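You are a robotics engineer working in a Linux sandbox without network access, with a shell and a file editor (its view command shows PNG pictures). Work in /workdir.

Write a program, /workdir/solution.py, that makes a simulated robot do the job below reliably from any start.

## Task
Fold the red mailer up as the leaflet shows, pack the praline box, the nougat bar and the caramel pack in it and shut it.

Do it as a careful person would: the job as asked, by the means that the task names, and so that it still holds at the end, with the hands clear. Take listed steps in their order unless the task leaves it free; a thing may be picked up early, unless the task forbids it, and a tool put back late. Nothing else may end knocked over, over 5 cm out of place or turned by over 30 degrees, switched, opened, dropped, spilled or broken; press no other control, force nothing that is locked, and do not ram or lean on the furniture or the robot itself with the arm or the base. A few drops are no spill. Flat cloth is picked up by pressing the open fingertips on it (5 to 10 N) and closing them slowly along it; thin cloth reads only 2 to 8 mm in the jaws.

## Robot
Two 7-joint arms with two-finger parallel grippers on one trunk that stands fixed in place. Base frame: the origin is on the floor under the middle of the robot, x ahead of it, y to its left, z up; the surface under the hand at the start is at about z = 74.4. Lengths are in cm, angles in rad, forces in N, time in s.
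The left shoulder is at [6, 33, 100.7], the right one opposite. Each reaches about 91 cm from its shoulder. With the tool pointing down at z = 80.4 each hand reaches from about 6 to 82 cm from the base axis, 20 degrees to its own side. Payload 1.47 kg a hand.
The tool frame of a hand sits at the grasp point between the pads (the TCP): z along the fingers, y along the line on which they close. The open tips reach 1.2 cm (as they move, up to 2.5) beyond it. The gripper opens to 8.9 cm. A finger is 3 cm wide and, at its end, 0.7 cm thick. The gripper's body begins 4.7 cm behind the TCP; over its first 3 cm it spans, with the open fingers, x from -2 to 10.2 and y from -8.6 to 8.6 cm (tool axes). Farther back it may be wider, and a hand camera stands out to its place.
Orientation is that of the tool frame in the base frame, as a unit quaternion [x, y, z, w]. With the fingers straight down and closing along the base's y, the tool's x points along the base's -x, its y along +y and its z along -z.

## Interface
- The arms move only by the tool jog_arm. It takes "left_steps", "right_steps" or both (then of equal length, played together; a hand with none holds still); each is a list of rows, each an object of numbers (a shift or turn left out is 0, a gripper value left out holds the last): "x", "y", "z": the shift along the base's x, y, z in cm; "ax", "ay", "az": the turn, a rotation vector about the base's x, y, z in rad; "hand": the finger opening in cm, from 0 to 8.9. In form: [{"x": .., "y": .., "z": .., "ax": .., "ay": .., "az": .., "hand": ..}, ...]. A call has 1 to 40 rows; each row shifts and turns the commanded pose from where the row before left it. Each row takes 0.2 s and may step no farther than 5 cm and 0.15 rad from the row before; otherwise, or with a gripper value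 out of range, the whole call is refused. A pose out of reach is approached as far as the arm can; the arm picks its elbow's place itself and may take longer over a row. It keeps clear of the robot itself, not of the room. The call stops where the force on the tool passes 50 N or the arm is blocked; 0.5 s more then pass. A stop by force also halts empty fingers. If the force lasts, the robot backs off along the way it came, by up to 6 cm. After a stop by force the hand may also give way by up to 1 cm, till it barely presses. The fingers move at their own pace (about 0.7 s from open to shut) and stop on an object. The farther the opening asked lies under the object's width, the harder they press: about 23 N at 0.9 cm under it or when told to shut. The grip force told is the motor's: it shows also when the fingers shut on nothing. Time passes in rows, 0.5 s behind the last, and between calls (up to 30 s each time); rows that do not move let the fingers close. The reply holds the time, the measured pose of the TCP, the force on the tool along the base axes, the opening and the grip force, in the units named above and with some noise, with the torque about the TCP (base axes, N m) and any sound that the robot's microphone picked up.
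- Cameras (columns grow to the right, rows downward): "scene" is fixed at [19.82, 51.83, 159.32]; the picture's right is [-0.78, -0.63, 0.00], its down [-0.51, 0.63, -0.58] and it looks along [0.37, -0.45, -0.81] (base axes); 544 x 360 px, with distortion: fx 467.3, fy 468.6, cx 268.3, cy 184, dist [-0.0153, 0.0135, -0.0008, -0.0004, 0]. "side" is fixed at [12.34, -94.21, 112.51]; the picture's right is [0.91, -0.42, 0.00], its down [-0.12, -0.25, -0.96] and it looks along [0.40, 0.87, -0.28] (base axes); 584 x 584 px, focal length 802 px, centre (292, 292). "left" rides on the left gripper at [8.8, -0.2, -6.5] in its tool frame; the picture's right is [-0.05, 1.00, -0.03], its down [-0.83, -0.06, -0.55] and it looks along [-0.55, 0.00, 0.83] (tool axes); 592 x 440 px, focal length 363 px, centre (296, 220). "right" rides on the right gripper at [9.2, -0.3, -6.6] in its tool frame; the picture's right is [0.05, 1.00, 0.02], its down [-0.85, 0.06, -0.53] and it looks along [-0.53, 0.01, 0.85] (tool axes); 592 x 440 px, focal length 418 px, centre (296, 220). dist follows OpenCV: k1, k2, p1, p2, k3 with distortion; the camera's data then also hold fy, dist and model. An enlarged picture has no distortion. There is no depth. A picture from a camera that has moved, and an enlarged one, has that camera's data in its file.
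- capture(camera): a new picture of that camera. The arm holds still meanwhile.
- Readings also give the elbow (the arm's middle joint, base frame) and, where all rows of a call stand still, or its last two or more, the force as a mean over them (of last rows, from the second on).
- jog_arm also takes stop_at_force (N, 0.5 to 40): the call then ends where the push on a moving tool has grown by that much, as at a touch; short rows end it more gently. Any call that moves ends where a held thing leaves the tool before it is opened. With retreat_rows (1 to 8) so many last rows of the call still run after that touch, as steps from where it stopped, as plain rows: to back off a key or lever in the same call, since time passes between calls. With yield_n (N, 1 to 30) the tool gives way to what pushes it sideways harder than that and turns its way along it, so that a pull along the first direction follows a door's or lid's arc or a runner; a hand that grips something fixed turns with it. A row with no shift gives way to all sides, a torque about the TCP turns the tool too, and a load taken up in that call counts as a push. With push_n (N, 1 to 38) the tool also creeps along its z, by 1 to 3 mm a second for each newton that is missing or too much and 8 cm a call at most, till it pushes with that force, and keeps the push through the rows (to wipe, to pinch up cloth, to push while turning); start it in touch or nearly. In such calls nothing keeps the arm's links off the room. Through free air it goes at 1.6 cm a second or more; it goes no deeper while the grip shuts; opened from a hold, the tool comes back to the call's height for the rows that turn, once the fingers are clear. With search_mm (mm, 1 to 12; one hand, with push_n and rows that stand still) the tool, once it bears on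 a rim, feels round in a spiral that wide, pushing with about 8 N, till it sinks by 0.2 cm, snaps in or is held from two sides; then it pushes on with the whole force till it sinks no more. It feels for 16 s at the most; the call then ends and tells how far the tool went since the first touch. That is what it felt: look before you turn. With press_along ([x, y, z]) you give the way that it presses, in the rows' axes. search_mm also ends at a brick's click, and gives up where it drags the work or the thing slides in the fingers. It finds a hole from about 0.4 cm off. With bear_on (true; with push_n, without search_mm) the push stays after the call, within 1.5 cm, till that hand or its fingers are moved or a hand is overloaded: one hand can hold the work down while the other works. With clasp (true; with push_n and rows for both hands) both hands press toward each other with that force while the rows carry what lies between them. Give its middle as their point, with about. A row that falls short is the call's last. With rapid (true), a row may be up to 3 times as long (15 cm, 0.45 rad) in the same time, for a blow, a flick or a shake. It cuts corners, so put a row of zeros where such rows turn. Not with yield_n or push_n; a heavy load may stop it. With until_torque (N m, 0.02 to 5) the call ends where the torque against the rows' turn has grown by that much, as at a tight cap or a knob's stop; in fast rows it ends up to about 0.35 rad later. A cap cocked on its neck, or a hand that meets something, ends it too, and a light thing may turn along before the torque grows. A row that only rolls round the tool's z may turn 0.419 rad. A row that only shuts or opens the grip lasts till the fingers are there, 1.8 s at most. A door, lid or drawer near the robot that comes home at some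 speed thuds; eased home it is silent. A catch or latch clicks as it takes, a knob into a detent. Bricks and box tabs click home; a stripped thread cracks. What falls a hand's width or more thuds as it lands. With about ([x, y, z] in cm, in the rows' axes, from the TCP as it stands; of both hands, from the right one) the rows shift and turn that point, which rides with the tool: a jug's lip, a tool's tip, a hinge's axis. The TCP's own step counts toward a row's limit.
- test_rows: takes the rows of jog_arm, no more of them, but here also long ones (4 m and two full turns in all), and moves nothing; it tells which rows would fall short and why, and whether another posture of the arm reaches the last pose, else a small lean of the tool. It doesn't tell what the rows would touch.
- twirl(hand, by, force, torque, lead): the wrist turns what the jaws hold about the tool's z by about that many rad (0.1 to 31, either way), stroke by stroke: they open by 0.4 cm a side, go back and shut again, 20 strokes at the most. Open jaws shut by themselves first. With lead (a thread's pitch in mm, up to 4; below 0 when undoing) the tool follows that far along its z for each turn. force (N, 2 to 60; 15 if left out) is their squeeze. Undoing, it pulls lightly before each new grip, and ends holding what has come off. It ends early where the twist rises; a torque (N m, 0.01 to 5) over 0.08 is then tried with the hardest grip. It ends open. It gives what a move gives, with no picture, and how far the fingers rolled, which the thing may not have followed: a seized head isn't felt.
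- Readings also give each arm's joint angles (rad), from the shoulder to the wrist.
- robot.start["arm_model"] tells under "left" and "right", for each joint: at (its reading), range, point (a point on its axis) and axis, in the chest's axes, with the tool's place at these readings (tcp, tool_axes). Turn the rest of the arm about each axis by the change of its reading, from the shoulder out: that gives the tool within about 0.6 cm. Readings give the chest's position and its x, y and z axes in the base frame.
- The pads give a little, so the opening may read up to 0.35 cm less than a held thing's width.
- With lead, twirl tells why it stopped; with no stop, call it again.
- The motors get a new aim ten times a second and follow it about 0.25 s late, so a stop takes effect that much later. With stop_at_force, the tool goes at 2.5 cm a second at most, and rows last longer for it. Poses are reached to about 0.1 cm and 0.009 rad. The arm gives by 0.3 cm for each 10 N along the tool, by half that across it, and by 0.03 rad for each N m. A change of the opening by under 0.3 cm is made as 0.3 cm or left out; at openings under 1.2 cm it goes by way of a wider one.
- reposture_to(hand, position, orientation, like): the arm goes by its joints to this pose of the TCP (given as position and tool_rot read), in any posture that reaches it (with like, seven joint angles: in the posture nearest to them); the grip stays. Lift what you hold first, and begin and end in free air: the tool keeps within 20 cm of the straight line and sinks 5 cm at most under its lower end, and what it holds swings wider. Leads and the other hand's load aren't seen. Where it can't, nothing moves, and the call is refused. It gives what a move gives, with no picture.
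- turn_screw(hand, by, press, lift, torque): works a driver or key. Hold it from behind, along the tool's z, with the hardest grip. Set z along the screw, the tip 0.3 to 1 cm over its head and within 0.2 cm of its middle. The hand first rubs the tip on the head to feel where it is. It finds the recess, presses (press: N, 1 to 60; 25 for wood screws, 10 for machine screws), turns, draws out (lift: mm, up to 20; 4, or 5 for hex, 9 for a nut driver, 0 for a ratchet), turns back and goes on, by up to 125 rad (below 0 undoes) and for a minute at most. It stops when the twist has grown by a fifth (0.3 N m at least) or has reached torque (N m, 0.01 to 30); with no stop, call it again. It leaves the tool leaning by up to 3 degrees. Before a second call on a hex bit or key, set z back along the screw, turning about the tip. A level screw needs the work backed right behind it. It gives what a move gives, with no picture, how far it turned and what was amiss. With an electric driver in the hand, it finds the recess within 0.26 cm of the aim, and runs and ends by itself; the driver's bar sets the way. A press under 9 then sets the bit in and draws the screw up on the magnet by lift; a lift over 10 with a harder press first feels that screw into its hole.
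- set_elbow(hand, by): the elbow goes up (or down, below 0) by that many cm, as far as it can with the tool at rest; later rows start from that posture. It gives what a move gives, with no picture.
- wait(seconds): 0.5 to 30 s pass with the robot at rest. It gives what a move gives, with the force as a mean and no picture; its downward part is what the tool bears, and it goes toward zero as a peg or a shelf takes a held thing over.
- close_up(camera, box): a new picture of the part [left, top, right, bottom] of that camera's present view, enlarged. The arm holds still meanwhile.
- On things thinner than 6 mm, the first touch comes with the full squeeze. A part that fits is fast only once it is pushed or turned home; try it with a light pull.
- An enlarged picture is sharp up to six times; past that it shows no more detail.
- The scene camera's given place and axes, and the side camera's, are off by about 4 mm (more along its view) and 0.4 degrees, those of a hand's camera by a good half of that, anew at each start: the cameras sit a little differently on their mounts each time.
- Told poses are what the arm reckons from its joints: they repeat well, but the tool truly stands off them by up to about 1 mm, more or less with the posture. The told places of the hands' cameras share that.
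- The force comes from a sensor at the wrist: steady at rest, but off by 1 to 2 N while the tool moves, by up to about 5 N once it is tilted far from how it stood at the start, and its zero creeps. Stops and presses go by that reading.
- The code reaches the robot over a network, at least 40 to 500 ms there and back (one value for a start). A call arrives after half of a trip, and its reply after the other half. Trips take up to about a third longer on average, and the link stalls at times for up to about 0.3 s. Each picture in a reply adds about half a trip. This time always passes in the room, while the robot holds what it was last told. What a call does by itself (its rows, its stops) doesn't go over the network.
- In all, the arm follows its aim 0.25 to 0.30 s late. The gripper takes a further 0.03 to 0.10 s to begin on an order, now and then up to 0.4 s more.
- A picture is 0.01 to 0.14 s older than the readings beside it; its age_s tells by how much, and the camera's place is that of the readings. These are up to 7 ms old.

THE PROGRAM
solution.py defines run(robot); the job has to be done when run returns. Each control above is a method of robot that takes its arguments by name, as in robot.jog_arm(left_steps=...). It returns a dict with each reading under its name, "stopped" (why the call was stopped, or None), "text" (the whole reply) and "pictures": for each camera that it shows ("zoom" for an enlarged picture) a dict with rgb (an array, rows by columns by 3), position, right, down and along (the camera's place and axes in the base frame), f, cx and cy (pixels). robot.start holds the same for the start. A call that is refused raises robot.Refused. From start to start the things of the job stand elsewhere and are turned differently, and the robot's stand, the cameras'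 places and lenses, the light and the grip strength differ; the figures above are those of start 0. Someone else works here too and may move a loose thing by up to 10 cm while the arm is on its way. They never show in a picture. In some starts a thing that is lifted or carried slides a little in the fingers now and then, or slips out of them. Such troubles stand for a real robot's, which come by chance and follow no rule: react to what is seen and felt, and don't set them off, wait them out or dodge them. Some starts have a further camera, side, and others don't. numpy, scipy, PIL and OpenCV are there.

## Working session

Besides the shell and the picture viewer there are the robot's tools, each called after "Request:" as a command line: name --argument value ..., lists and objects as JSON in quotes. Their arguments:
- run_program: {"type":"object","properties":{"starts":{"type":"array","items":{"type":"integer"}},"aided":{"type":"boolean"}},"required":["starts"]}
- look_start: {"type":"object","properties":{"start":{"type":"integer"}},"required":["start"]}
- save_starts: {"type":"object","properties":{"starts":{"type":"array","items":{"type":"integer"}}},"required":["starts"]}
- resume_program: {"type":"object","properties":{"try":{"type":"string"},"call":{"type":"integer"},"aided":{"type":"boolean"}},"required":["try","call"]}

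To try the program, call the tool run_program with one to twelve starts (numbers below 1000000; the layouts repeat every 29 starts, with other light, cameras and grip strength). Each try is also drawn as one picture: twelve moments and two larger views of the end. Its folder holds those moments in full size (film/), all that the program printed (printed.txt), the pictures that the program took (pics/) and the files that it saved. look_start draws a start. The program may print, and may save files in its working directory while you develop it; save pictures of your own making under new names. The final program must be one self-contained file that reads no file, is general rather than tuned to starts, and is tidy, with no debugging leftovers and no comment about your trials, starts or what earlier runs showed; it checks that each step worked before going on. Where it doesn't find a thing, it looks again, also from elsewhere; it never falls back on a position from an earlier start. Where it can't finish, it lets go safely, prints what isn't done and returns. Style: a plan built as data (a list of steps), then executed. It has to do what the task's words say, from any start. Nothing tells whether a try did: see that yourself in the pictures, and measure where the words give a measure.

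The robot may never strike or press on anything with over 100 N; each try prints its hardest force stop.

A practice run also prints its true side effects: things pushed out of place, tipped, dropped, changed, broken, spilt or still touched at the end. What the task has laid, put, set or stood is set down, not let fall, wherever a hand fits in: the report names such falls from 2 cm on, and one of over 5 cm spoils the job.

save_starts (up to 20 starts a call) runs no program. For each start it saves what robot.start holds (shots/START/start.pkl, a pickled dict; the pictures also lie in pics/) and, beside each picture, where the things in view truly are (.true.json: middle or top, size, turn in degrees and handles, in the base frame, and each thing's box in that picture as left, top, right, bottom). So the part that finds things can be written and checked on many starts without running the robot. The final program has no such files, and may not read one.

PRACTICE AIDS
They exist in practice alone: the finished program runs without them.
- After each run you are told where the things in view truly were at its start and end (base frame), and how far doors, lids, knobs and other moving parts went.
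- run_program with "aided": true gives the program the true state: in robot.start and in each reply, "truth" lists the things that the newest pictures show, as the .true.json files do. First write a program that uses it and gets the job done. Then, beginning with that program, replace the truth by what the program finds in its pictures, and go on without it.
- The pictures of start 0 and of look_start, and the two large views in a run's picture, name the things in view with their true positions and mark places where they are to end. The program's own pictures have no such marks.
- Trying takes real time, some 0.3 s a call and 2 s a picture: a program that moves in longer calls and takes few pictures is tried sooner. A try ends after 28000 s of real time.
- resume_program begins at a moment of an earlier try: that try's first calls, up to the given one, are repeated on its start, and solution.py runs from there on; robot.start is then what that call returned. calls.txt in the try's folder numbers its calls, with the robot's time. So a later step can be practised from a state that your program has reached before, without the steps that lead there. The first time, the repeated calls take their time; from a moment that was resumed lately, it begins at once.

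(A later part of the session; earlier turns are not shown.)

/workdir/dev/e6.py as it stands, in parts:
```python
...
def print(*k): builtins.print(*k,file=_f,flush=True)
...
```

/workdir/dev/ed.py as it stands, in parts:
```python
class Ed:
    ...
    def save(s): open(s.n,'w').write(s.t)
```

```bash
cd /workdir && cat dev/core.py; cat dev/stub.py
```

```text
"""Folds the red mailer up, packs the three sweets in it and shuts it.

Places are given in the mailer's frame, in cm and degrees: the origin is on the table under the middle of the
base, u points to the lid, v to the left and w up. A pose is the TCP's place, the tool's axes and the opening.
"""
import itertools
import re
from collections import namedtuple
from contextlib import suppress
from functools import partial

import cv2
import numpy as np
from scipy import ndimage
from scipy.optimize import least_squares
from scipy.spatial.transform import Rotation as Rot

U, V, W = np.eye(3)
LEFT, RIGHT = 1, -1
BACK, FRONT = 1, -1
NAME = {LEFT: "left", RIGHT: "right"}
CARD = 0.3
RIM = 7.05
LID_CREASE = np.array([5.9, 0, RIM])
WIDE = 8.6
CRUISE = 31
EASY = 0.3
TRIES = 4
SWEET_HEIGHT = 1.6
RED = 0.62
MOUNT_DOUBT = (0.25, 0.25, 0.4, 0.004, 0.004, 0.004)

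Sweet = namedtuple("Sweet", "colour length width")


class Trouble(Exception):
    """A step did not work."""


def require(condition, complaint):
    if not condition:
        raise Trouble(complaint)


# ---------------------------------------------------------------- geometry

def vec(*v):
    return np.array(v, float)


def unit(v):
    return np.asarray(v, float) / np.linalg.norm(v, axis=-1, keepdims=True)


def sin(deg):
    return np.sin(np.radians(deg))


def cos(deg):
    return np.cos(np.radians(deg))


def heading(deg):
    return vec(cos(deg), sin(deg), 0)


def bearing(v):
    return np.degrees(np.arctan2(v[1], v[0]))


def turn(axis, deg):
    return Rot.from_rotvec(unit(axis) * np.radians(deg)).as_matrix()


def on_arc(hinge, out, radius, angle):
    return hinge + radius * (cos(angle) * out + sin(angle) * W)


def swung(pose, hinge, axis, angle):
    """The pose turned about a crease."""
    spin = turn(axis, angle)
    return hinge + spin @ (pose[0] - hinge), spin @ pose[1], pose[2]


def facing(camera, u=0.0, v=0.0):
    """Tool axes with the fingers down and the camera on the given side; the wrist leans by u and v degrees."""
    x = unit(camera)
    down = np.column_stack([x, np.cross(-W, x), -W])
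    if abs(x[0]) > abs(x[1]):
        return turn(U, -v) @ turn(V, u) @ down
    return turn(V, u) @ turn(U, -v) @ down


def leaning(camera, lean):
    """Tool axes with the wrist leaning toward the camera's side."""
    return turn(np.cross(W, camera), lean) @ facing(camera)


def tip_reach(opening):
    """How far the fingertips stand beyond the TCP: the fingers swing on links."""
    return np.sqrt(5.5 ** 2 - (opening / 2 - 0.9) ** 2) - 3.0


def tips_at(point, axes, opening):
    """The pose that puts the point midway between the fingertips there."""
    return np.asarray(point, float) - tip_reach(opening) * axes[:, 2], axes, opening


def pad_offset(axes, opening, side):
    """From the TCP to the end of the pad on the given side, at the height of that finger's lowest corner."""
    corner = 1.25 * abs(axes[2, 0]) + 0.35 * (1 - np.hypot(axes[2, 1], axes[2, 2]))
    return tip_reach(opening) * axes[:, 2] + np.sign(axes[:, 1] @ side) * opening / 2 * axes[:, 1] - corner * W


def pad_at(point, axes, opening, side):
    return np.asarray(point, float) - pad_offset(axes, opening, side), axes, opening


def lifted(pose, height):
    return vec(*pose[0][:2], max(pose[0][2], height)), *pose[1:]


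def backed(pose, distance=5):
    return pose[0] - distance * pose[1][:, 2], *pose[1:]


def spread(path, step):
    """Fills a path in, from after its first pose, so that no two poses are farther apart than a row may go."""
    poses = []
    for (point, axes, _), (goal, tool, opening) in zip(path, path[1:]):
        spin = Rot.from_matrix(tool @ axes.T).as_rotvec()
        n = int(max(np.linalg.norm(goal - point) / step, np.linalg.norm(spin) / 0.145) - 1e-6) + 1
        poses += [(point + t * (goal - point), Rot.from_rotvec(t * spin).as_matrix() @ axes, opening)
                  for t in np.arange(1, n + 1) / n]
    return poses


class Frame:
    """A level frame that stands in the base frame."""

    def __init__(self, origin, yaw):
        self.origin, self.yaw, self.axes = np.array(origin, float), yaw, turn(W, yaw)

    def to_base(self, points):
        return self.origin + np.asarray(points) @ self.axes.T

    def from_base(self, points):
        return (np.asarray(points) - self.origin) @ self.axes

    def poses_to_base(self, poses):
        return [(self.to_base(point), self.axes @ axes, opening) for point, axes, opening in poses]

    def poses_from(self, other, poses):
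        return Frame(self.from_base(other.origin), other.yaw - self.yaw).poses_to_base(poses)

    def moved(self, u, v, yaw, w=0.0):
        return Frame(self.to_base((u, v, w)), self.yaw + yaw)

    def distance(self, other):
        return np.linalg.norm(other.origin - self.origin) + abs(other.yaw - self.yaw) / 3


WORKPLACE = Frame((48, 12, 74.2), 0)


# ---------------------------------------------------------------- the arms

class Chain:
    """An arm's joints, for trying a stroke out from many postures at once."""

    BULK = np.transpose([(0, 0, -8), (0, 0, -24), (7, 0, -8)])

    def __init__(self, model, chest):
        self.rest, self.axes = np.array(model["at"]), np.array(model["axis"])
        self.low, self.high = np.transpose(model["range"])
        self.shoulder = np.add(chest, model["point"][0])
        self.links = np.diff(model["point"] + [model["tcp"]], axis=0)
        self.tool = np.transpose(model["tool_axes"])
        self.cross = np.array([np.cross(np.eye(3), axis) for axis in self.axes])

    def forward(self, q):
        """For each posture: the places of the joints and the TCP, the joints' axes and the tool's axes."""
        angle = (q - self.rest)[..., None, None]
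        turns = np.eye(3) + np.sin(angle) * self.cross + (1 - np.cos(angle)) * (self.cross @ self.cross)
        turns = np.stack(list(itertools.accumulate(turns.swapaxes(0, 1), np.matmul)), 1)
        links = np.einsum("njab,jb->nja", turns, self.links)
        places = self.shoulder + np.cumsum(np.concatenate([0 * links[:, :1], links], 1), 1)
        return places, np.einsum("njab,jb->nja", turns, self.axes), turns[:, -1] @ self.tool

    def solve(self, q, pose, rounds, damping, firm=False):
        """Brings the postures to the pose by the least motion; also gives the leeway left, in rad.

        For a firm press the arm also has to keep away from singular postures.
        """
        for _ in range(rounds):
            places, axes, tool = self.forward(q)
            miss = np.hstack([pose[0] - places[:, -1], 30 * Rot.from_matrix(pose[1] @ tool.swapaxes(1, 2)).as_rotvec()])
            rates = np.concatenate([np.cross(axes, places[:, -1:] - places[:, :-1]), 30 * axes], 2)
            change = (rates @ np.linalg.solve(rates.swapaxes(1, 2) @ rates + damping * np.eye(6), miss[..., None]))[..., 0]
            q = np.clip(q + change / np.maximum(1, 2.5 * np.abs(change).max(1, keepdims=True)), self.low, self.high)
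        places -= self.shoulder
        hand = places[:, -1:] + (tool @ self.BULK).swapaxes(1, 2)
        hand[..., 2] = np.maximum(hand[..., 2], 0)
        ends = np.delete(np.minimum(q - self.low, self.high - q), 3, 1).min(1)
        stretched, twisted = q[:, 3] - 0.5, 2.5 - np.abs(q[:, 4])
        bulge_at_shoulder = (q[:, 1] < 0) & (q[:, 2] * self.axes[0, 2] < 0)
        folded = 3 * (3.17 - 0.2 * np.minimum(q[:, 2] ** 2, 1.5 + 0.6 * bulge_at_shoulder) - q[:, 3])
        singular = (np.linalg.svd(rates, compute_uv=False)[:, -1] - 2.5) / 15 if firm else ends
        spare = [ends, stretched, twisted, folded, singular, (np.linalg.norm(hand, axis=2).min(1) - 12.5) / 10,
                 (places[:, 3, 2] + 0.4 * np.minimum(places[:, 3, 0], 0)) / 30]
        return q, np.where(np.linalg.norm(miss, axis=1) < 0.3, np.min(spare, 0), -np.linalg.norm(miss, axis=1) / 30)

    def leeway(self, q, poses, firm):
        """The least leeway that each posture keeps along the poses; a joint that has to race has none."""
        least = np.full(len(q), EASY)
        for pose in poses:
            last, (q, spare) = q, self.solve(q, pose, 4, 0.2, firm)
            least = np.min([least, spare, 0.8 - np.abs(q - last).max(1)], 0)
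        return least

    def posture(self, poses, firm):
        """The leeway and the joints of the best posture to begin the poses in; a high elbow is preferred."""
        outward = self.axes[0, 2] * np.radians(bearing(poses[0][0] - self.shoulder))
        seeds = [(outward - swivel, pitch, swivel, 1.7, 0, 1.2, roll) for swivel, pitch, roll
                 in itertools.product(np.linspace(-1.5, 1.5, 7), (-0.7, 0.7), (-2.5, 0, 2.5))]
        q, _ = self.solve(np.array(seeds), poses[0], 25, 4)
        least = self.leeway(q, poses, firm)
        best = np.argmax(least - 0.02 * np.abs(q[:, [2, 4]]).sum(1))
        return least[best], q[best]


class Arms:
    """Both arms, moved by poses in the mailer's frame."""

    def __init__(self, robot, frame):
        self.robot, self.reply, self.frame = robot, robot.start, frame
        self.aim = {h: self.measured(h) for h in NAME}
        self.chains = {h: Chain(robot.start["arm_model"][NAME[h]], robot.start["chest position"]) for h in NAME}
        self.carrying, self.clicks = False, 0

    def measured(self, h):
        return (np.array(self.reply[NAME[h] + "_position"], float),
                Rot.from_quat(self.reply[NAME[h] + "_tool_rot"]).as_matrix())

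    def place(self, h):
        return self.frame.from_base(self.measured(h)[0])

    def width(self, h):
        return self.reply[NAME[h] + "_width"]

    def force(self, h):
        return np.array(self.reply[NAME[h] + "_wrist_force"], float) @ self.frame.axes

    def shoulder(self, h):
        return self.frame.from_base(self.chains[h].shoulder)

    def shifted(self, h, by=(0, 0, 0), opening=None):
        """The pose that was last asked for, shifted."""
        point, axes = self.aim[h]
        return self.frame.from_base(point) + by, self.frame.axes.T @ axes, opening

    def rows(self, h, poses):
        point, axes = self.aim[h]
        rows = []
        for goal, tool, opening in poses:
            change = np.r_[goal - point, Rot.from_matrix(tool @ axes.T).as_rotvec()]
            rows.append(dict(zip(("x", "y", "z", "ax", "ay", "az"), map(float, change))))
            if opening is not None:
                rows[-1]["hand"] = float(np.clip(opening, 0, 8.9))
            point, axes = goal, tool
        return rows

    def parted(self, why):
        """Whether a call stopped only because card that was being pushed has left the fingers."""
        return bool(why) and "left the tool" in why and not self.carrying

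    def move_both(self, paths, step=3.0, slack=0.6, resume=True, **options):
        """Plays the paths together, falling short by no more than the slack; tells whether a touch ended them."""
        for _ in range(30):
            if not any(paths.values()):
                return False
            paths = {h: spread([self.shifted(h), *path], step) for h, path in paths.items() if path}
            count = min(40, max(map(len, paths.values())))
            batch = {h: self.frame.poses_to_base((path + path[-1:] * count)[:count]) for h, path in paths.items()}
            self.reply = self.robot.jog_arm(**{NAME[h] + "_steps": self.rows(h, batch[h]) for h in batch}, **options)
            why, short = self.reply["stopped"], re.search(r"out of reach.*?row (\d+)", self.reply["text"])
            self.clicks += "click" in self.reply["text"]
            for h in batch:
                self.aim[h] = self.measured(h) if why or short or "push_n" in options else batch[h][-1][:2]
            if self.parted(why):
                if not resume:
                    return False
                count = max(1, int(re.search(r"row (\d+)", why).group(1)) - 1)
            elif why:
                require("as much as was asked" in why, why)
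                return True
            elif short:
                first = int(short.group(1))
                misses = np.max([[np.linalg.norm(pose[0] - self.aim[h][0]) for pose in batch[h][first - 1:]]
                                 for h in batch], 0)
                require(misses.min() < slack, "a pose is out of reach")
                count = first + misses.argmin()
            paths = {h: path[count:] for h, path in paths.items()}
        raise Trouble("the hand makes no headway")

    def move(self, h, path, step=3.0, **options):
        return self.move_both({h: path}, step, **options)

    def touch(self, h, by, force=3.0, step=0.1):
        """Creeps by that shift till the hand meets something; tells whether it did."""
        return self.move(h, [self.shifted(h, by)], step, stop_at_force=force)

    def grip(self, h, opening):
        self.move(h, [self.shifted(h, opening=opening)] * 2)
        return self.width(h)

    def push(self, h, pose, force, rows=5, stay=False):
        self.move(h, [pose] * rows, push_n=force, press_along=[0, 0, -1], bear_on=stay)

    def bear_down(self, h, force):
        """Keeps pressing straight down, with the sideways strain taken out."""
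        idle = self.force(h)
        self.push(h, self.shifted(h), force, 3, stay=True)
        strain = (self.force(h) - idle) * (1, 1, 0)
        self.push(h, self.shifted(h, strain / 15), force, 3, stay=True)

    def lean_in(self, h, force):
        """Sinks in short steps till the hand presses with about that force, metered by the arm's own give."""
        for _ in range(18):
            if (missing := min(force - self.force(h)[2], 45 - np.linalg.norm(self.force(h)))) > 2:
                self.move(h, [self.shifted(h, -min(missing / 45, 0.3) * W)] * 2, resume=False)

    def wait(self, seconds):
        self.reply = self.robot.wait(seconds=seconds)

    def aloft(self, h, pose):
        """The pose lifted clear of everything, and drawn in where the arm would not reach that far."""
        point, axes, opening = lifted(pose, CRUISE)
        while True:
            wrist = (point - self.shoulder(h)) @ axes - 24.7 * W
            if np.hypot(wrist[2], np.hypot(*wrist[:2]) - 7.6) < 62.5:
                return point, axes, opening
            point = point - 0.3 * heading(bearing(point - self.shoulder(h)))

    def way_down(self, h, pose):
        return [self.aloft(h, pose)] + [lifted(pose, max(pose[0][2] + 3, 11)), pose] * int(pose[0][2] < CRUISE)

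    def posture(self, h, stroke, firm=False):
        path = self.way_down(h, stroke[0]) + list(stroke[1:]) + self.way_down(h, stroke[-1])[1::-1]
        return self.chains[h].posture(self.frame.poses_to_base(path[:1] + spread(path, 6)), firm)

    def leeway(self, strokes, floor=-np.inf):
        """The least leeway in any of these (hand, stroke) pairs; it is not worked out below the floor."""
        least = EASY
        for h, stroke in strokes:
            if least > floor:
                least = min(least, self.posture(h, stroke)[0])
        return least

    def easiest(self, ways, strokes, enough=EASY):
        """The first way whose strokes leave the joints enough leeway, or else the one that leaves the most."""
        best, most = None, -np.inf
        for way in ways:
            if most < enough and (leeway := self.leeway(strokes(way), most)) > most:
                best, most = way, leeway
        st(self, 'way %.2f %s' % (most, best))
        return best

    def rise(self, h):
        if self.shifted(h)[0][2] < CRUISE - 0.5:
            self.move(h, self.way_down(h, self.shifted(h))[1::-1], 4.5, slack=5)

    def descend(self, h, pose, force=10):
        require(not self.move(h, [pose], 1, stop_at_force=force), "something is in the hand's way")

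    def cross_to(self, h, pose, joints):
        """Goes to the pose by the joints; if no way leads straight to that posture, by way of any other."""
        point, axes, _ = self.frame.poses_to_base([pose])[0]
        go = partial(self.robot.reposture_to, hand=NAME[h], position=point.tolist(),
                     orientation=Rot.from_matrix(axes).as_quat().tolist())
        for _ in range(3):
            try:
                self.reply = go(like=joints.tolist())
            except self.robot.Refused:
                self.reply = go()
                with suppress(self.robot.Refused):
                    self.reply = go(like=joints.tolist())
            why = self.reply["stopped"]
            self.aim[h] = self.measured(h) if why else (point, axes)
            if not self.parted(why):
                break
        require(not why, why)

    def travel(self, h, *stroke, firm=False, force=10):
        """Crosses over to the start of a stroke, in a posture that suits all of it, and feels its way down."""
        self.rise(h)
        above, *down = self.way_down(h, stroke[0])
        self.cross_to(h, above, self.posture(h, stroke, firm)[1])
        st(self, 'tight %s %.2f %s' % (NAME[h], self.posture(h, stroke, firm)[0], np.round(self.joints(h), 2) if firm else ''))
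        self.move(h, down[:1] or [above], 4.5, slack=1.5)
        if down:
            self.descend(h, down[1], force)
import pickle,builtins,traceback
np.set_printoptions(precision=2,suppress=True,linewidth=200)
_f=open('log.txt','w')
def log(*k): builtins.print(*k,file=_f,flush=True)
MODEL={'left': {'at': [0.65956, -0.14137, 0.05306, 1.85598, 0.00716, 1.42576, -2.43107], 'range': [[-3.05433, 3.05433], [-2.02458, 2.05949], [-3.05433, 3.05433], [-0.05236, 3.15905], [-3.05433, 3.05433], [-1.65806, 3.10669], [-3.05433, 3.05433]], 'point': [[6.0, 33.0, 0.0], [6.0, 33.0, 0.0], [2.74, 35.53, 29.01], [6.67, 32.13, 29.75], [33.15, 9.24, 32.5], [33.15, 9.24, 32.5], [38.92, 4.27, 22.81]], 'axis': [[0.0, 0.0, -1.0], [0.6128, 0.7903, 0.0], [0.1114, -0.0864, -0.99], [0.6534, 0.7569, 0.0075], [-0.7498, 0.6459, 0.1434], [0.6527, 0.7576, 0.0004], [-0.0012, 0.0005, 1.0]], 'slides': [False, False, False, False, False, False, False], 'tcp': [38.94, 4.27, 7.83], 'tool_axes': [[-1.0, 0.0006, -0.0012], [0.0006, 1.0, -0.0005], [0.0012, -0.0005, -1.0]]}, 'right': {'at': [-1.13307, -0.60772, 0.67911, 2.18864, 0.36861, 1.45805, 2.54836], 'range': [[-3.05433, 3.05433], [-2.02458, 2.05949], [-3.05433, 3.05433], [-0.05236, 3.15905], [-3.05433, 3.05433], [-1.65806, 3.10669], [-3.05433, 3.05433]], 'point': [[6.0, -33.0, 0.0], [6.0, -33.0, 0.0], [-1.09, -17.85, 24.06], [3.32, -19.49, 26.39], [33.8, -36.6, 29.68], [33.8, -36.6, 29.68], [40.1, -40.84, 19.97]], 'axis': [[0.0, 0.0, 1.0], [0.9057, 0.4239, 0.0], [-0.242, 0.5171, 0.821], [0.4861, 0.7969, -0.3586], [0.8247, -0.5541, -0.1135], [0.5577, 0.8301, -0.0007], [-0.0012, 0.0, -1.0]], 'slides': [False, False, False, False, False, False, False], 'tcp': [40.08, -40.84, 4.99], 'tool_axes': [[-1.0, -0.0017, 0.0012], [-0.0017, 1.0, 0.0], [-0.0012, 0.0, -1.0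]]}}
def _T(a):
    a.seen.update({t['name']:t for t in a.reply.get('truth',[])})
    return {t['name']:t for t in a.reply.get('truth',[])}
def ang(a):
    T={''.join(w[0] for w in n.split()[2:]).upper():t['now'] for n,t in _T(a).items() if 'now' in t and 'mailer' in n}
    return ' '.join('%s=%.0f'%(n,T[n]) for n in sorted(T) if abs(T[n])>2.6 and (abs(T[n]-90)>4.6 or n in('L','TF','LLW','RLW')))
def where(a):
    m=_T(a).get('red mailer')
    if not m: return ''
    return '%s %.0f/%.0f'%(a.frame.from_base(m['centre']).round(1),(m['yaw']+90-a.frame.yaw+90)%180-90,m['tilt'])
def st(a,name,*hs,idle=0):
    if name[:2]=='==': a.step=name[2:]; return log('==',a.step,a.robot.n,round(a.reply['t']))
    if name.startswith('tight') and name.endswith('0.30 '): return
    if name.startswith('TROUBLE'):
        log('  joints',a.joints(1),a.joints(-1),a.place(1),a.place(-1))
        for c in('side','scene'):
            try: a.robot.capture(camera=c)
            except Exception: pass
    if name.startswith(('item','laid','slid')) and a.step[9:] in _T(a):
        t=a.seen[a.step[9:]]; name+=' true %s %s %s'%(t['centre'] if name[0]=='i' else a.frame.from_base(t['centre']).round(1),t['yaw'],t['size'][:2])
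    log(' ',name,' '.join('%s F%s w%.2f'%(NAME[h][0],(a.force(h)-idle).round(1),a.width(h)) for h in hs),where(a),ang(a))
class Spy:
    def __init__(s,r): s.r=r; s.start={'arm_model':MODEL,**r.start}; s.Refused=r.Refused; s.n=0
    def __getattr__(s,k):
        def f(**w):
            rep=getattr(s.r,k)(**w); s.n+=1
            extra=[l[:260] for l in rep['text'].split('\n') if not l.startswith(('t:','left_','right_','chest','left joints','right joints','stops so far')) and 'as much as was asked' not in l]
            if extra and k!='capture': log('   !',s.n,k,[x.replace('; the commanded pose is now the measured one','').replace('the held thing left the tool','LEFT').replace('stopped in ','') for x in extra],[n[0] for n in w if 'steps' in n],rep.get('left_wrist_force'),rep.get('right_wrist_force'),[(t['centre'][:2],t['yaw']) for t in rep.get('truth',[]) if t['name']=='red mailer'])
            return rep
        return f
Job0=Job
Frame.__repr__=lambda s:'<%.0f,%.0f,%.0f>'%(*s.origin[:2],s.yaw)
class Job(Job0):
    def __init__(s,robot):
        global JOB; JOB=s
        super().__init__(Spy(robot)); s.seen={}; s.pics=[]; s.step=''; _T(s)
    def joints(s,h): return s.reply[NAME[h]+'_joint angles']
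    def view(s,h):
        r=s.robot.capture(camera=NAME[h]); p=dict(r['pictures'][NAME[h]]); s.reply={**s.reply,'truth':r.get('truth',[])}; _T(s)
        s.pics.append(dict(pic=p,h=h,step=s.step,raised=set(s.raised),truth=dict(s.seen),frame=(s.frame.origin,s.frame.yaw),tool=s.measured(h),width=s.width(h),carry=s.carrying,mounts=s.mounts,tables=s.tables,n=s.robot.n))
        return View(p,s.mounts[h],s.tables.get(h))
def snap(job,*cams):
    for c in cams or ('scene',):
        p=job.robot.capture(camera=c); job.reply={**job.reply,'truth':p.get('truth',[])}; p=p['pictures'][c]
        if c in('left','right'): continue
        d=job.frame.to_base((0,0,6))-p['position']; z=d@p['along']; x=p['cx']+p['f']*(d@p['right'])/z; y=p['cy']+p['f']*(d@p['down'])/z; r=p['f']*17/z
        job.robot.close_up(camera=c,box=[int(max(0,x-r)),int(max(0,y-r*.75)),int(min(p['rgb'].shape[1],x+r)),int(min(p['rgb'].shape[0],y+r*.75))])
run0=run
def guarded(f):
    try: f()
    except Exception: builtins.print('CRASH'); log(traceback.format_exc()[-1200:])
    log('STATE',dict(mounts={h:m.round(4).tolist() for h,m in JOB.mounts.items()},tables={h:np.round(t,2).tolist() for h,t in JOB.tables.items()},z=round(JOB.frame.origin[2],2)))
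    pickle.dump(JOB.pics,open('pics.pkl','wb'))
def run(robot): guarded(lambda:run0(robot))
def resumed(robot,raised=(),holds={}):
    job=Job(robot); job.mounts={h:np.array(m) for h,m in STATE['mounts'].items()}; job.tables=STATE['tables']
    if 'red mailer' not in job.seen: snap(job,'left','right'); _T(job)
    m=job.seen['red mailer']; job.frame=Frame((*m['centre'][:2],STATE['z']),m['yaw']%180-90); job.raised=set(raised); job.holds=dict(holds)
    return job
def execute(job,steps):
    for s in steps:
        if not attempt(job,*s): return log('GAVE UP')
WALLS=[('wall',1),('wall',-1)]
def exact(keys):
    global ang
    def ang(a):
        T={''.join(w[0] for w in n.split()[2:]).upper():t['now'] for n,t in _T(a).items() if 'now' in t and 'mailer' in n}
        return ' '.join('%s=%.1f'%(n,T[n]) for n in keys.split() if n in T)
```

```bash
cd /workdir && ls runs/082_start66 runs/082_start66/film; ls runs/082_start66/pics | tail -30; grep -n "shut the lid 469" -A30 runs/082_start66/log.txt | cut -c1-260; for r in runs/082_start*; do echo $r; grep -E "^  (down|firm|bent|horn|pressed to 86|home [-0-9.]+ l)" $r/log.txt | tail -6| cut -c1-170; done
```

```text
runs/082_start66:
calls.txt
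film
film.png
log.txt
pics
pics.pkl
printed.txt
solution.py

runs/082_start66/film:
00_0s.png
01_41s.png
02_94s.png
03_146s.png
04_245s.png
05_347s.png
06_553s.png
07_767s.png
08_940s.png
09_1059s.png
10_1249s.png
11_1343s.png
614_scene.json
614_scene.png
615_right.json
615_right.png
622_right.json
622_right.png
654_left.json
654_left.png
655_right.json
655_right.png
656_right.json
656_right.png
657_side.json
657_side.png
658_scene.json
658_scene.png
659_right.json
659_right.png
666_right.json
666_right.png
698_left.json
698_left.png
699_right.json
699_right.png
700_right.json
700_right.png
701_side.json
701_side.png
702_scene.json
702_scene.png
168:== shut the lid 469 948
169-  look right 1.00  [0.  0.2 0.1] 1/0 LLW=101 RLW=100
170-  look right 1.00  [0.  0.2 0.1] 1/0 LLW=101 RLW=100
171-  down r F[ 1.5 -2.   3.7] w0.00 l F[-1.4  0.3  8.7] w8.14 [-0.1  0.2  0.1] -0/0 L=78 LLW=101 RLW=100 TF=14
172-  firm r F[ 1.6 -0.9  3.3] w0.00 l F[-5.7  1.4 29.6] w8.57 [-0.1  0.2  0.1] -0/0 L=78 LLW=101 RLW=100 TF=13
173-  bent [-5.95 -3.25 10.42] r F[-3.2 -0.3  0.5] w0.00 l F[-4.1  1.1 28.3] w8.57 [0.  0.2 0.1] -0/0 LLW=101 RLW=100 TF=102
174-  horn [-5.67 -3.26  9.38] r F[-1.5 -0.  13.3] w0.00 [0.  0.2 0.1] -0/0 LLW=101 RLW=100 TF=113
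175-   ! 495 jog_arm ['row 2 (left hand): LEFT'] ['l'] [-0.4, -0.3, -0.3] [-1.5, 0.1, 13.7] [([52.6, 9.7], -91.0)]
176-  pressed to 50 l F[ 5.6 -0.5 10.1] w0.00 r F[-5.9 -2.6 15.3] w0.00 [0.  0.2 0.1] -0/0 L=43 LLW=101 RLW=100 TF=115
177-  tilted r F[-2.8 -1.  15.1] w0.00 l F[1.1 0.7 2.3] w0.00 [0.  0.2 0.1] -0/0 L=50 LLW=101 RLW=100 TF=114
178-  pressed to 69 l F[1.9 1.  4.3] w0.00 r F[-4.9 -2.4 16.1] w0.00 [0.  0.2 0.1] -0/0 L=66 LLW=101 RLW=100 TF=115
179-  pressed to 86 l F[-3.9  0.7 13. ] w0.00 r F[ 0.6 -0.2  0.1] w8.60 [0.4 0.2 0.1] 4/0 L=80 LLW=101 RLW=100 TF=98
180-  home 1.29 l F[-1.   0.2  4.2] w0.00 [0.4 0.2 0.1] 4/0 L=80 LLW=101 RLW=100 TF=98
181-  look left 0.85  [0.1 0.1 0.1] 1/0 L=79 LLW=102 RLW=100
182-  look right 0.96  [0.  0.3 0.1] 0/0 L=79 LLW=102 RLW=100 TF=99
183-  card 0.93  [0.  0.3 0.1] 0/0 L=79 LLW=102 RLW=100 TF=99
184-  joints [-0.005, -0.103, 0.035, 1.904, 0.005, 1.34, 1.58] [0.429, 0.028, 0.007, 1.758, -0.002, 1.358, 2.023] [-0.87 22.21 30.96] [ -3.78 -21.76  30.94]
185-  TROUBLE the lid gapes l F[-0.6  0.1 -0.3] w8.60 r F[ 0.5 -0.4  0.2] w8.60 [0.  0.3 0.1] 0/0 L=79 LLW=102 RLW=100 TF=99
186-== shut the lid 517 1058
187-  look right 0.96  [0.  0.3 0.1] 0/0 L=79 LLW=102 RLW=100 TF=99
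188-  look right 0.97  [0.  0.3 0.1] 0/0 L=79 LLW=101 RLW=100 TF=99
189-  down r F[ 0.7 -0.4  0.2] w0.00 l F[-1.3 -0.2  9.4] w8.17 [0.  0.3 0.1] 0/0 L=78 LLW=101 RLW=100 TF=99
190-  firm r F[ 0.6 -0.3  0.3] w0.00 l F[-5.3  0.3 28.7] w8.57 [0.  0.3 0.1] 0/0 L=78 LLW=101 RLW=100 TF=99
191-  bent [-6.32 -3.25 10.35] r F[-5.7 -1.5  2.2] w0.00 l F[-4.8  0.3 28.5] w8.57 [0.1 0.3 0.1] 0/0 L=81 LLW=101 RLW=100 TF=96
192-  horn [-6.41 -3.16  9.42] r F[-3.   0.3 13.9] w0.00 [0.1 0.3 0.1] 0/0 L=83 LLW=101 RLW=100 TF=94
193-   ! 538 jog_arm ['row 2 (left hand): LEFT'] ['l'] [-1.1, 0.2, -0.1] [-3.2, -0.3, 14.2] [([53.0, 9.7], -87.0)]
194-  pressed to 50 l F[-0.7  0.  -0.3] w0.00 r F[-3.9 -0.4 14.8] w0.00 [0.1 0.3 0.1] 0/0 L=83 LLW=101 RLW=100 TF=94
195-  tilted r F[-3.7 -0.5 14.1] w0.00 l F[-0.5 -0.2 -0.2] w0.00 [0.1 0.3 0.1] 0/0 L=82 LLW=101 RLW=100 TF=98
196-  pressed to 69 l F[-1.   0.2 -0.4] w0.00 r F[-3.7 -0.6 14.2] w0.00 [0.1 0.3 0.1] 0/0 L=82 LLW=101 RLW=100 TF=98
197-  pressed to 86 l F[-3.6  0.4 12.2] w0.00 r F[ 0.4 -0.5  0.1] w8.57 [0.2 0.2 0.1] 1/0 L=81 LLW=101 RLW=100 TF=97
198-  home 1.28 l F[-2.   0.4  3.3] w0.00 [0.2 0.2 0.1] 1/0 L=81 LLW=101 RLW=100 TF=96
runs/082_start61
  down r F[-0.2  0.7  0.2] w0.00 l F[0.5 0.7 9. ] w7.83 [-0.1  0.1  0.1] 0/0 L=83 LLW=100 TF=3
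  firm r F[-0.2  0.5  0.1] w0.00 l F[-3.4  2.7 28.5] w8.40 [-0.1  0.1  0.1] 0/0 L=83 LLW=100 TF=3
  bent [-5.93 -3.22 10.54] r F[-2.5  0.7 -0.6] w0.00 l F[-3.6  2.8 28.9] w8.40 [-0.   0.1  0.1] 0/0 L=44 LLW=100 RLW=101 TF=112
  horn [-6.   -3.19  9.58] r F[-3.7  0.9 13.4] w0.00 [-0.   0.1  0.1] 0/0 LLW=100 RLW=101 TF=110
  pressed to 86 l F[0.6 0.9 1.9] w0.00 r F[-0.4  0.7 -1. ] w8.63 [0.1 0.1 0.1] 1/0 L=87 LLW=100 RLW=101 TF=92
  home -0.12 l F[0.4 0.4 1.2] w0.00 [0.2 0.1 0.1] 1/0 L=92 LLW=100 RLW=101 TF=88
runs/082_start64
  down r F[-0.3  1.8  1.6] w0.00 l F[-1.1  1.1  9. ] w8.15 [-0.   0.1  0.1] 1/0 L=82 LLW=100 TF=3
  firm r F[-0.3  1.5  1.5] w0.00 l F[-4.8  2.7 29.4] w8.71 [-0.   0.1  0.1] 1/0 L=82 LLW=100 TF=3
  bent [-5.93 -3.41 10.47] r F[-1.9  3.1  0.7] w0.00 l F[-4.5  2.8 29.1] w8.71 [0.1 0.1 0.1] 1/0 L=44 LLW=100 RLW=100 TF=112
  horn [-6.04 -3.4   9.46] r F[-3.3  2.3 13.3] w0.00 [0.1 0.1 0.1] 1/0 LLW=100 RLW=100 TF=110
  pressed to 86 l F[0.2 1.  1.1] w0.00 r F[-0.2  1.1  0.5] w8.55 [ 0.4 -0.   0.1] 2/0 L=86 LLW=100 RLW=100 TF=93
  home -0.13 l F[-0.3  0.6  1.6] w0.00 [ 0.4 -0.   0.1] 2/0 L=92 LLW=100 RLW=100 TF=88
runs/082_start66
  down r F[ 0.5 -0.4 -0.1] w0.00 l F[-1.4  0.2  8.7] w8.14 [0.1 0.2 0.1] -0/0 L=80 LLW=101 RLW=100 TF=97
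  firm r F[ 0.4 -0.3  0.1] w0.00 l F[-5.6  0.6 28. ] w8.53 [0.1 0.2 0.1] -0/0 L=80 LLW=101 RLW=100 TF=97
  bent [-6.24 -3.23 10.35] r F[-5.7 -2.2  1.4] w0.00 l F[-5.6  1.5 29. ] w8.57 [0.2 0.2 0.1] -0/0 L=84 LLW=101 RLW=100 TF=93
  horn [-6.16 -3.01  9.39] r F[-7.5 -3.6 14.4] w0.00 [0.2 0.2 0.1] -0/0 BW=85 L=86 LLW=101 RLW=100 TF=94
  pressed to 86 l F[-3.6  0.8 11.7] w0.00 r F[ 0.5 -0.3 -0.2] w8.57 [0.7 0.4 0.1] 2/0 L=82 LLW=101 RLW=100 TF=96
  home 1.25 l F[-1.9  0.7  3.5] w0.00 [0.7 0.4 0.1] 2/0 L=82 LLW=102 RLW=100 TF=96
runs/082_start68
runs/082_start69
  down r F[-0.8  0.4  1. ] w0.00 l F[-0.2  0.6  8.8] w8.13 [-0.   0.2  0.1] 1/0 L=82 LLW=100 TF=3
  firm r F[0.4 0.3 0.9] w0.00 l F[-6.2  2.  29.9] w8.35 [-0.   0.2  0.1] 1/0 L=82 LLW=100 TF=3
  bent [-5.83 -3.34 10.42] r F[-2.6  1.6  0.2] w0.00 l F[-4.7  1.  29.9] w8.48 [-0.   0.2  0.1] 1/0 L=45 LLW=100 RLW=100 TF=113
  horn [-5.99 -3.34  9.39] r F[-4.8 -1.2 13.9] w0.00 [-0.   0.2  0.1] 1/0 LLW=100 RLW=100 TF=110
  pressed to 86 l F[0.6 1.2 1.1] w0.00 r F[-0.   0.3  0.1] w8.61 [0.4 0.2 0.1] 3/0 L=87 LLW=100 RLW=100 TF=93
  home -0.09 l F[ 0.  -0.1  1.1] w0.00 [0.4 0.2 0.1] 3/0 L=92 LLW=100 RLW=100 TF=88
runs/082_start71
  down r F[-0.1  0.1  0.7] w0.00 l F[-0.5 -0.1  8.6] w8.12 [-0.1  0.1  0.1] 1/0 L=82 LLW=101 TF=3
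  firm r F[-0.4 -0.3  0.7] w0.00 l F[-3.   0.3 27.7] w8.55 [-0.1  0.1  0.1] 1/0 L=82 LLW=101 TF=3
  bent [-5.85 -3.36 10.43] r F[-2.5  0.2  0.7] w0.00 l F[-3.3 -0.  28.4] w8.60 [-0.1  0.1  0.1] 1/0 L=45 LLW=101 RLW=100 TF=113
  horn [-6.05 -3.32  9.42] r F[-5.  -2.3 14.2] w0.00 [-0.1  0.1  0.1] 1/0 LLW=101 RLW=100 TF=110
  pressed to 86 l F[-0.2  0.   1.9] w0.00 r F[-0.2 -0.2  0.1] w8.55 [0.2 0.1 0.1] 2/0 L=86 LLW=101 RLW=100 TF=93
  home -0.12 l F[ 0.2 -0.2  1.3] w0.00 [0.4 0.1 0.1] 2/0 L=92 LLW=101 RLW=100 TF=88
runs/082_start72
  down r F[0.1 0.1 0.3] w0.00 l F[-1.5  1.3  8.5] w8.12 [0.  0.1 0.1] 1/0 L=82 LLW=101 TF=3
  firm r F[-0.2  0.3  0.3] w0.00 l F[-5.4  0.8 29. ] w8.72 [0.  0.1 0.1] -0/0 L=82 LLW=101 TF=3
  bent [-5.97 -3.24 10.44] r F[-2.3 -0.   0.1] w0.00 l F[-5.   0.9 28.8] w8.72 [0.  0.1 0.1] -0/0 L=45 LLW=101 RLW=100 TF=111
  horn [-6.15 -3.22  9.41] r F[-2.7  1.6 14. ] w0.00 [0.  0.1 0.1] -0/0 LLW=101 RLW=100 TF=109
  pressed to 86 l F[0.2 1.8 2.2] w0.00 r F[-0.3 -0.2 -0.6] w8.56 [0.5 0.1 0.1] 3/0 L=86 LLW=101 RLW=100 TF=94
  home -0.09 l F[-0.8  0.5  1.7] w0.00 [0.5 0.1 0.1] 3/0 L=92 LLW=101 RLW=100 TF=88
runs/082_start88
  down r F[0.4 0.5 0.5] w0.00 l F[-1.7  1.4  9.2] w8.15 [-0.1  0.3  0.1] 0/0 L=82 LLW=100 TF=3
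  firm r F[0.5 0.7 0.3] w0.00 l F[-5.2  1.  28.8] w8.86 [-0.1  0.3  0.1] 0/0 L=82 LLW=100 TF=3
  bent [-5.99 -3.26 10.47] r F[-2.2  2.  -0.1] w0.00 l F[-5.   0.2 28.5] w8.86 [0.  0.2 0.1] 0/0 L=45 LLW=100 RLW=100 TF=111
  horn [-6.19 -3.26  9.36] r F[-3.9  1.2 15. ] w0.00 [0.  0.2 0.1] 0/0 LLW=100 RLW=100 TF=109
  pressed to 86 l F[-0.1  0.9  1.4] w0.00 r F[ 0.5  1.3 -0.7] w8.57 [0.4 0.1 0.1] 2/0 L=86 LLW=100 RLW=100 TF=93
  home -0.15 l F[-0.4  0.3  1.2] w0.00 [0.4 0.1 0.1] 2/0 L=92 LLW=100 RLW=100 TF=88
runs/082_start91
  down r F[-1.3 -0.8  1.1] w0.00 l F[-0.9  0.5  8.9] w8.00 [-0.1  0.1  0.1] -0/0 L=82 LLW=101 TF=3
  firm r F[-1.2 -0.5  1.4] w0.00 l F[-5.3  0.5 28.4] w8.49 [-0.1  0.1  0.1] -0/0 L=82 LLW=101 TF=3
  bent [-5.89 -3.26 10.48] r F[-2.5  0.6  0.4] w0.00 l F[-4.6  0.2 28.2] w8.49 [-0.   0.1  0.1] -0/0 L=45 LLW=101 RLW=100 TF=112
  horn [-6.21 -3.2   9.45] r F[-3.8  2.  12.1] w0.00 [-0.   0.1  0.1] -0/0 LLW=101 RLW=100 TF=109
  pressed to 86 l F[-0.1  0.8  1.8] w0.00 r F[-0.7 -0.2  0.1] w8.59 [0.2 0.  0.1] 2/0 L=86 LLW=101 RLW=100 TF=93
  home -0.14 l F[-0.1  0.1  1.5] w0.00 [0.3 0.1 0.1] 2/0 L=92 LLW=101 RLW=100 TF=88
runs/082_start94
  down r F[0.8 0.3 1.1] w0.00 l F[-1.8  1.1  8.7] w8.16 [0.1 0.1 0.1] 0/0 L=82 LLW=101 TF=3
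  firm r F[ 0.4 -0.4  1.1] w0.00 l F[-6.3  1.6 28.7] w8.64 [0.1 0.1 0.1] 0/0 L=83 LLW=101 TF=3
  bent [-5.88 -3.19 10.3 ] r F[-1.5 -0.   0.2] w0.00 l F[-6.   1.5 28.8] w8.64 [0.1 0.1 0.1] 0/0 L=44 LLW=101 RLW=101 TF=112
  horn [-6.02 -3.17  9.42] r F[-2.6  0.7 13.6] w0.00 [0.1 0.1 0.1] 0/0 LLW=101 RLW=101 TF=110
  pressed to 86 l F[-0.6  1.2  1.2] w0.00 r F[ 0.6 -0.2  0.2] w8.61 [0.4 0.  0.1] 1/0 L=86 LLW=101 RLW=101 TF=93
  home -0.16 l F[-2.4  0.2  2.2] w0.00 [0.4 0.  0.1] 1/0 L=92 LLW=101 RLW=101 TF=88
runs/082_start96
  down r F[-0.2  0.6  0.9] w0.00 l F[-0.8  0.3  9.5] w8.07 [0.  0.1 0.1] 0/0 L=82 LLW=100 TF=3
  firm r F[0.3 1.1 0.8] w0.00 l F[-4.8  0.4 28.9] w8.49 [0.  0.1 0.1] 0/0 L=82 LLW=100 TF=3
  bent [-5.84 -3.35 10.48] r F[-2.1  1.3  0.5] w0.00 l F[-4.3  0.2 29. ] w8.49 [0.  0.1 0.1] 0/0 L=44 LLW=100 RLW=100 TF=112
  horn [-6.02 -3.27  9.37] r F[-3.6  1.4 12.9] w0.00 [0.  0.1 0.1] 0/0 LLW=100 RLW=100 TF=110
  pressed to 86 l F[ 0.5 -0.5  1. ] w0.00 r F[-0.1  0.5  0.1] w8.55 [0.3 0.1 0.1] 1/0 L=86 LLW=100 RLW=100 TF=93
  home -0.17 l F[ 0.1 -0.5  0.7] w0.00 [0.4 0.1 0.1] 1/0 L=92 LLW=100 RLW=100 TF=88
runs/082_start99
  down r F[ 0.4 -0.3  1.1] w0.00 l F[-1.2 -0.8  8.8] w8.07 [-0.   0.1  0.1] 1/0 L=82 LLW=100 TF=3
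  firm r F[ 0.1 -0.1  1. ] w0.00 l F[-4.7 -1.4 29.2] w8.40 [-0.   0.   0.1] 1/0 L=82 LLW=100 TF=3
  bent [-5.92 -3.38 10.47] r F[-2.5  1.6  0.5] w0.00 l F[-4.5 -1.4 28.7] w8.36 [-0.   0.   0.1] 1/0 L=46 LLW=100 RLW=101 TF=112
  horn [-6.1  -3.4   9.47] r F[-4.6  0.7 14.7] w0.00 [-0.   0.   0.1] 1/0 LLW=100 RLW=101 TF=109
  pressed to 86 l F[-0.3 -0.9  1.9] w0.00 r F[-0.   0.7  0.4] w8.55 [0.4 0.1 0.1] 3/0 L=86 LLW=100 RLW=101 TF=93
  home -0.12 l F[-0.8 -1.4  2.1] w0.00 [0.4 0.1 0.1] 3/0 L=92 LLW=100 RLW=101 TF=88
```

```bash
cd /workdir && cat runs/082_start66/printed.txt | tail -8 | cut -c1-400; python3 - <<'E'
import pickle,numpy as np
from PIL import Image
P=pickle.load(open('runs/082_start66/pics.pkl','rb'))
sel=[p for p in P if p['n']>=420 and p['n']<=520]
for p in sel:
    print(p['n'],p['h'],p['step'],{k:(t['centre'],t['yaw'],t.get('tilt')) for k,t in p['truth'].items() if k in('praline box','nougat bar','caramel pack')})
ims=[p['pic']['rgb'] for p in sel]
idx=[0,3,len(ims)-5,len(ims)-4,len(ims)-3,len(ims)-2]
Image.fromarray(np.vstack([np.hstack([ims[i] for i in idx[:3]]),np.hstack([ims[i] for i in idx[3:]])])).save('/tmp/a.png')
E
```

```text
Could not pack the nougat bar: it is not between the fingers
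Could not shut the lid: the lid gapes
Could not shut the lid: the lid gapes
Could not shut the lid: the lid gapes
Could not shut the lid: the lid gapes
Not done: shut the lid
427 -1 pack the nougat bar {'praline box': ([53.0, 9.7, 75.5], 180.0, 0), 'nougat bar': ([51.5, 9.6, 77.1], 90.0, 0), 'caramel pack': ([65.0, -13.4, 75.3], 83.0, 0)}
428 -1 pack the nougat bar {'praline box': ([53.0, 9.7, 75.5], 180.0, 0), 'nougat bar': ([51.5, 9.6, 77.1], 90.0, 0), 'caramel pack': ([65.0, -13.4, 75.3], 83.0, 0)}
429 -1 pack the caramel pack {'praline box': ([53.0, 9.7, 75.5], 180.0, 0), 'nougat bar': ([51.5, 9.6, 77.1], 90.0, 0), 'caramel pack': ([65.0, -13.4, 75.3], 83.0, 0)}
430 -1 pack the caramel pack {'praline box': ([53.0, 9.7, 75.5], 180.0, 0), 'nougat bar': ([51.5, 9.6, 77.1], 90.0, 0), 'caramel pack': ([65.0, -13.4, 75.3], 83.0, 0)}
431 1 fold the left wing in {'praline box': ([53.0, 9.7, 75.5], 180.0, 0), 'nougat bar': ([51.5, 9.6, 77.1], 90.0, 0), 'caramel pack': ([65.0, -13.4, 75.3], 83.0, 0)}
436 1 fold the left wing in {'praline box': ([53.0, 9.7, 75.5], 180.0, 0), 'nougat bar': ([51.5, 9.7, 77.1], 90.0, 0), 'caramel pack': ([65.0, -13.4, 75.3], 83.0, 0)}
447 1 fold the left wing in {'praline box': ([53.0, 9.5, 75.5], 179.0, 0), 'nougat bar': ([51.5, 12.5, 77.1], 102.0, 16), 'caramel pack': ([65.0, -13.4, 75.3], 83.0, 0)}
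453 -1 fold the right wing in {'praline box': ([53.0, 9.5, 75.5], 179.0, 0), 'nougat bar': ([51.5, 12.5, 77.1], 102.0, 16), 'caramel pack': ([65.0, -13.4, 75.3], 83.0, 0)}
458 -1 fold the right wing in {'praline box': ([53.0, 9.2, 75.5], 179.0, 0), 'nougat bar': ([51.5, 12.4, 77.0], 102.0, 15), 'caramel pack': ([65.0, -13.4, 75.3], 83.0, 0)}
469 -1 fold the right wing in {'praline box': ([52.9, 9.2, 75.5], 179.0, 0), 'nougat bar': ([51.4, 12.5, 77.0], 101.0, 15), 'caramel pack': ([65.0, -13.4, 75.3], 83.0, 0)}
475 -1 shut the lid {'praline box': ([52.9, 9.2, 75.5], 179.0, 0), 'nougat bar': ([51.4, 12.5, 77.0], 101.0, 15), 'caramel pack': ([65.0, -13.4, 75.3], 83.0, 0)}
482 -1 shut the lid {'praline box': ([52.9, 9.2, 75.5], 179.0, 0), 'nougat bar': ([51.4, 12.5, 77.0], 101.0, 15), 'caramel pack': ([65.0, -13.4, 75.3], 83.0, 0)}
513 1 shut the lid {'praline box': ([53.3, 9.0, 75.5], -178.0, 0), 'nougat bar': ([51.7, 12.2, 77.0], 104.0, 15), 'caramel pack': ([65.0, -13.4, 75.3], 83.0, 0)}
514 -1 shut the lid {'praline box': ([53.3, 9.0, 75.5], -178.0, 0), 'nougat bar': ([51.7, 12.2, 77.0], 104.0, 15), 'caramel pack': ([65.0, -13.4, 75.3], 83.0, 0)}
515 -1 shut the lid {'praline box': ([53.3, 9.0, 75.5], -178.0, 0), 'nougat bar': ([51.7, 12.2, 77.0], 104.0, 15), 'caramel pack': ([65.0, -13.4, 75.3], 83.0, 0)}
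518 -1 shut the lid {'praline box': ([53.3, 9.0, 75.5], -178.0, 0), 'nougat bar': ([51.7, 12.2, 77.0], 104.0, 15), 'caramel pack': ([65.0, -13.4, 75.3], 83.0, 0)}
```

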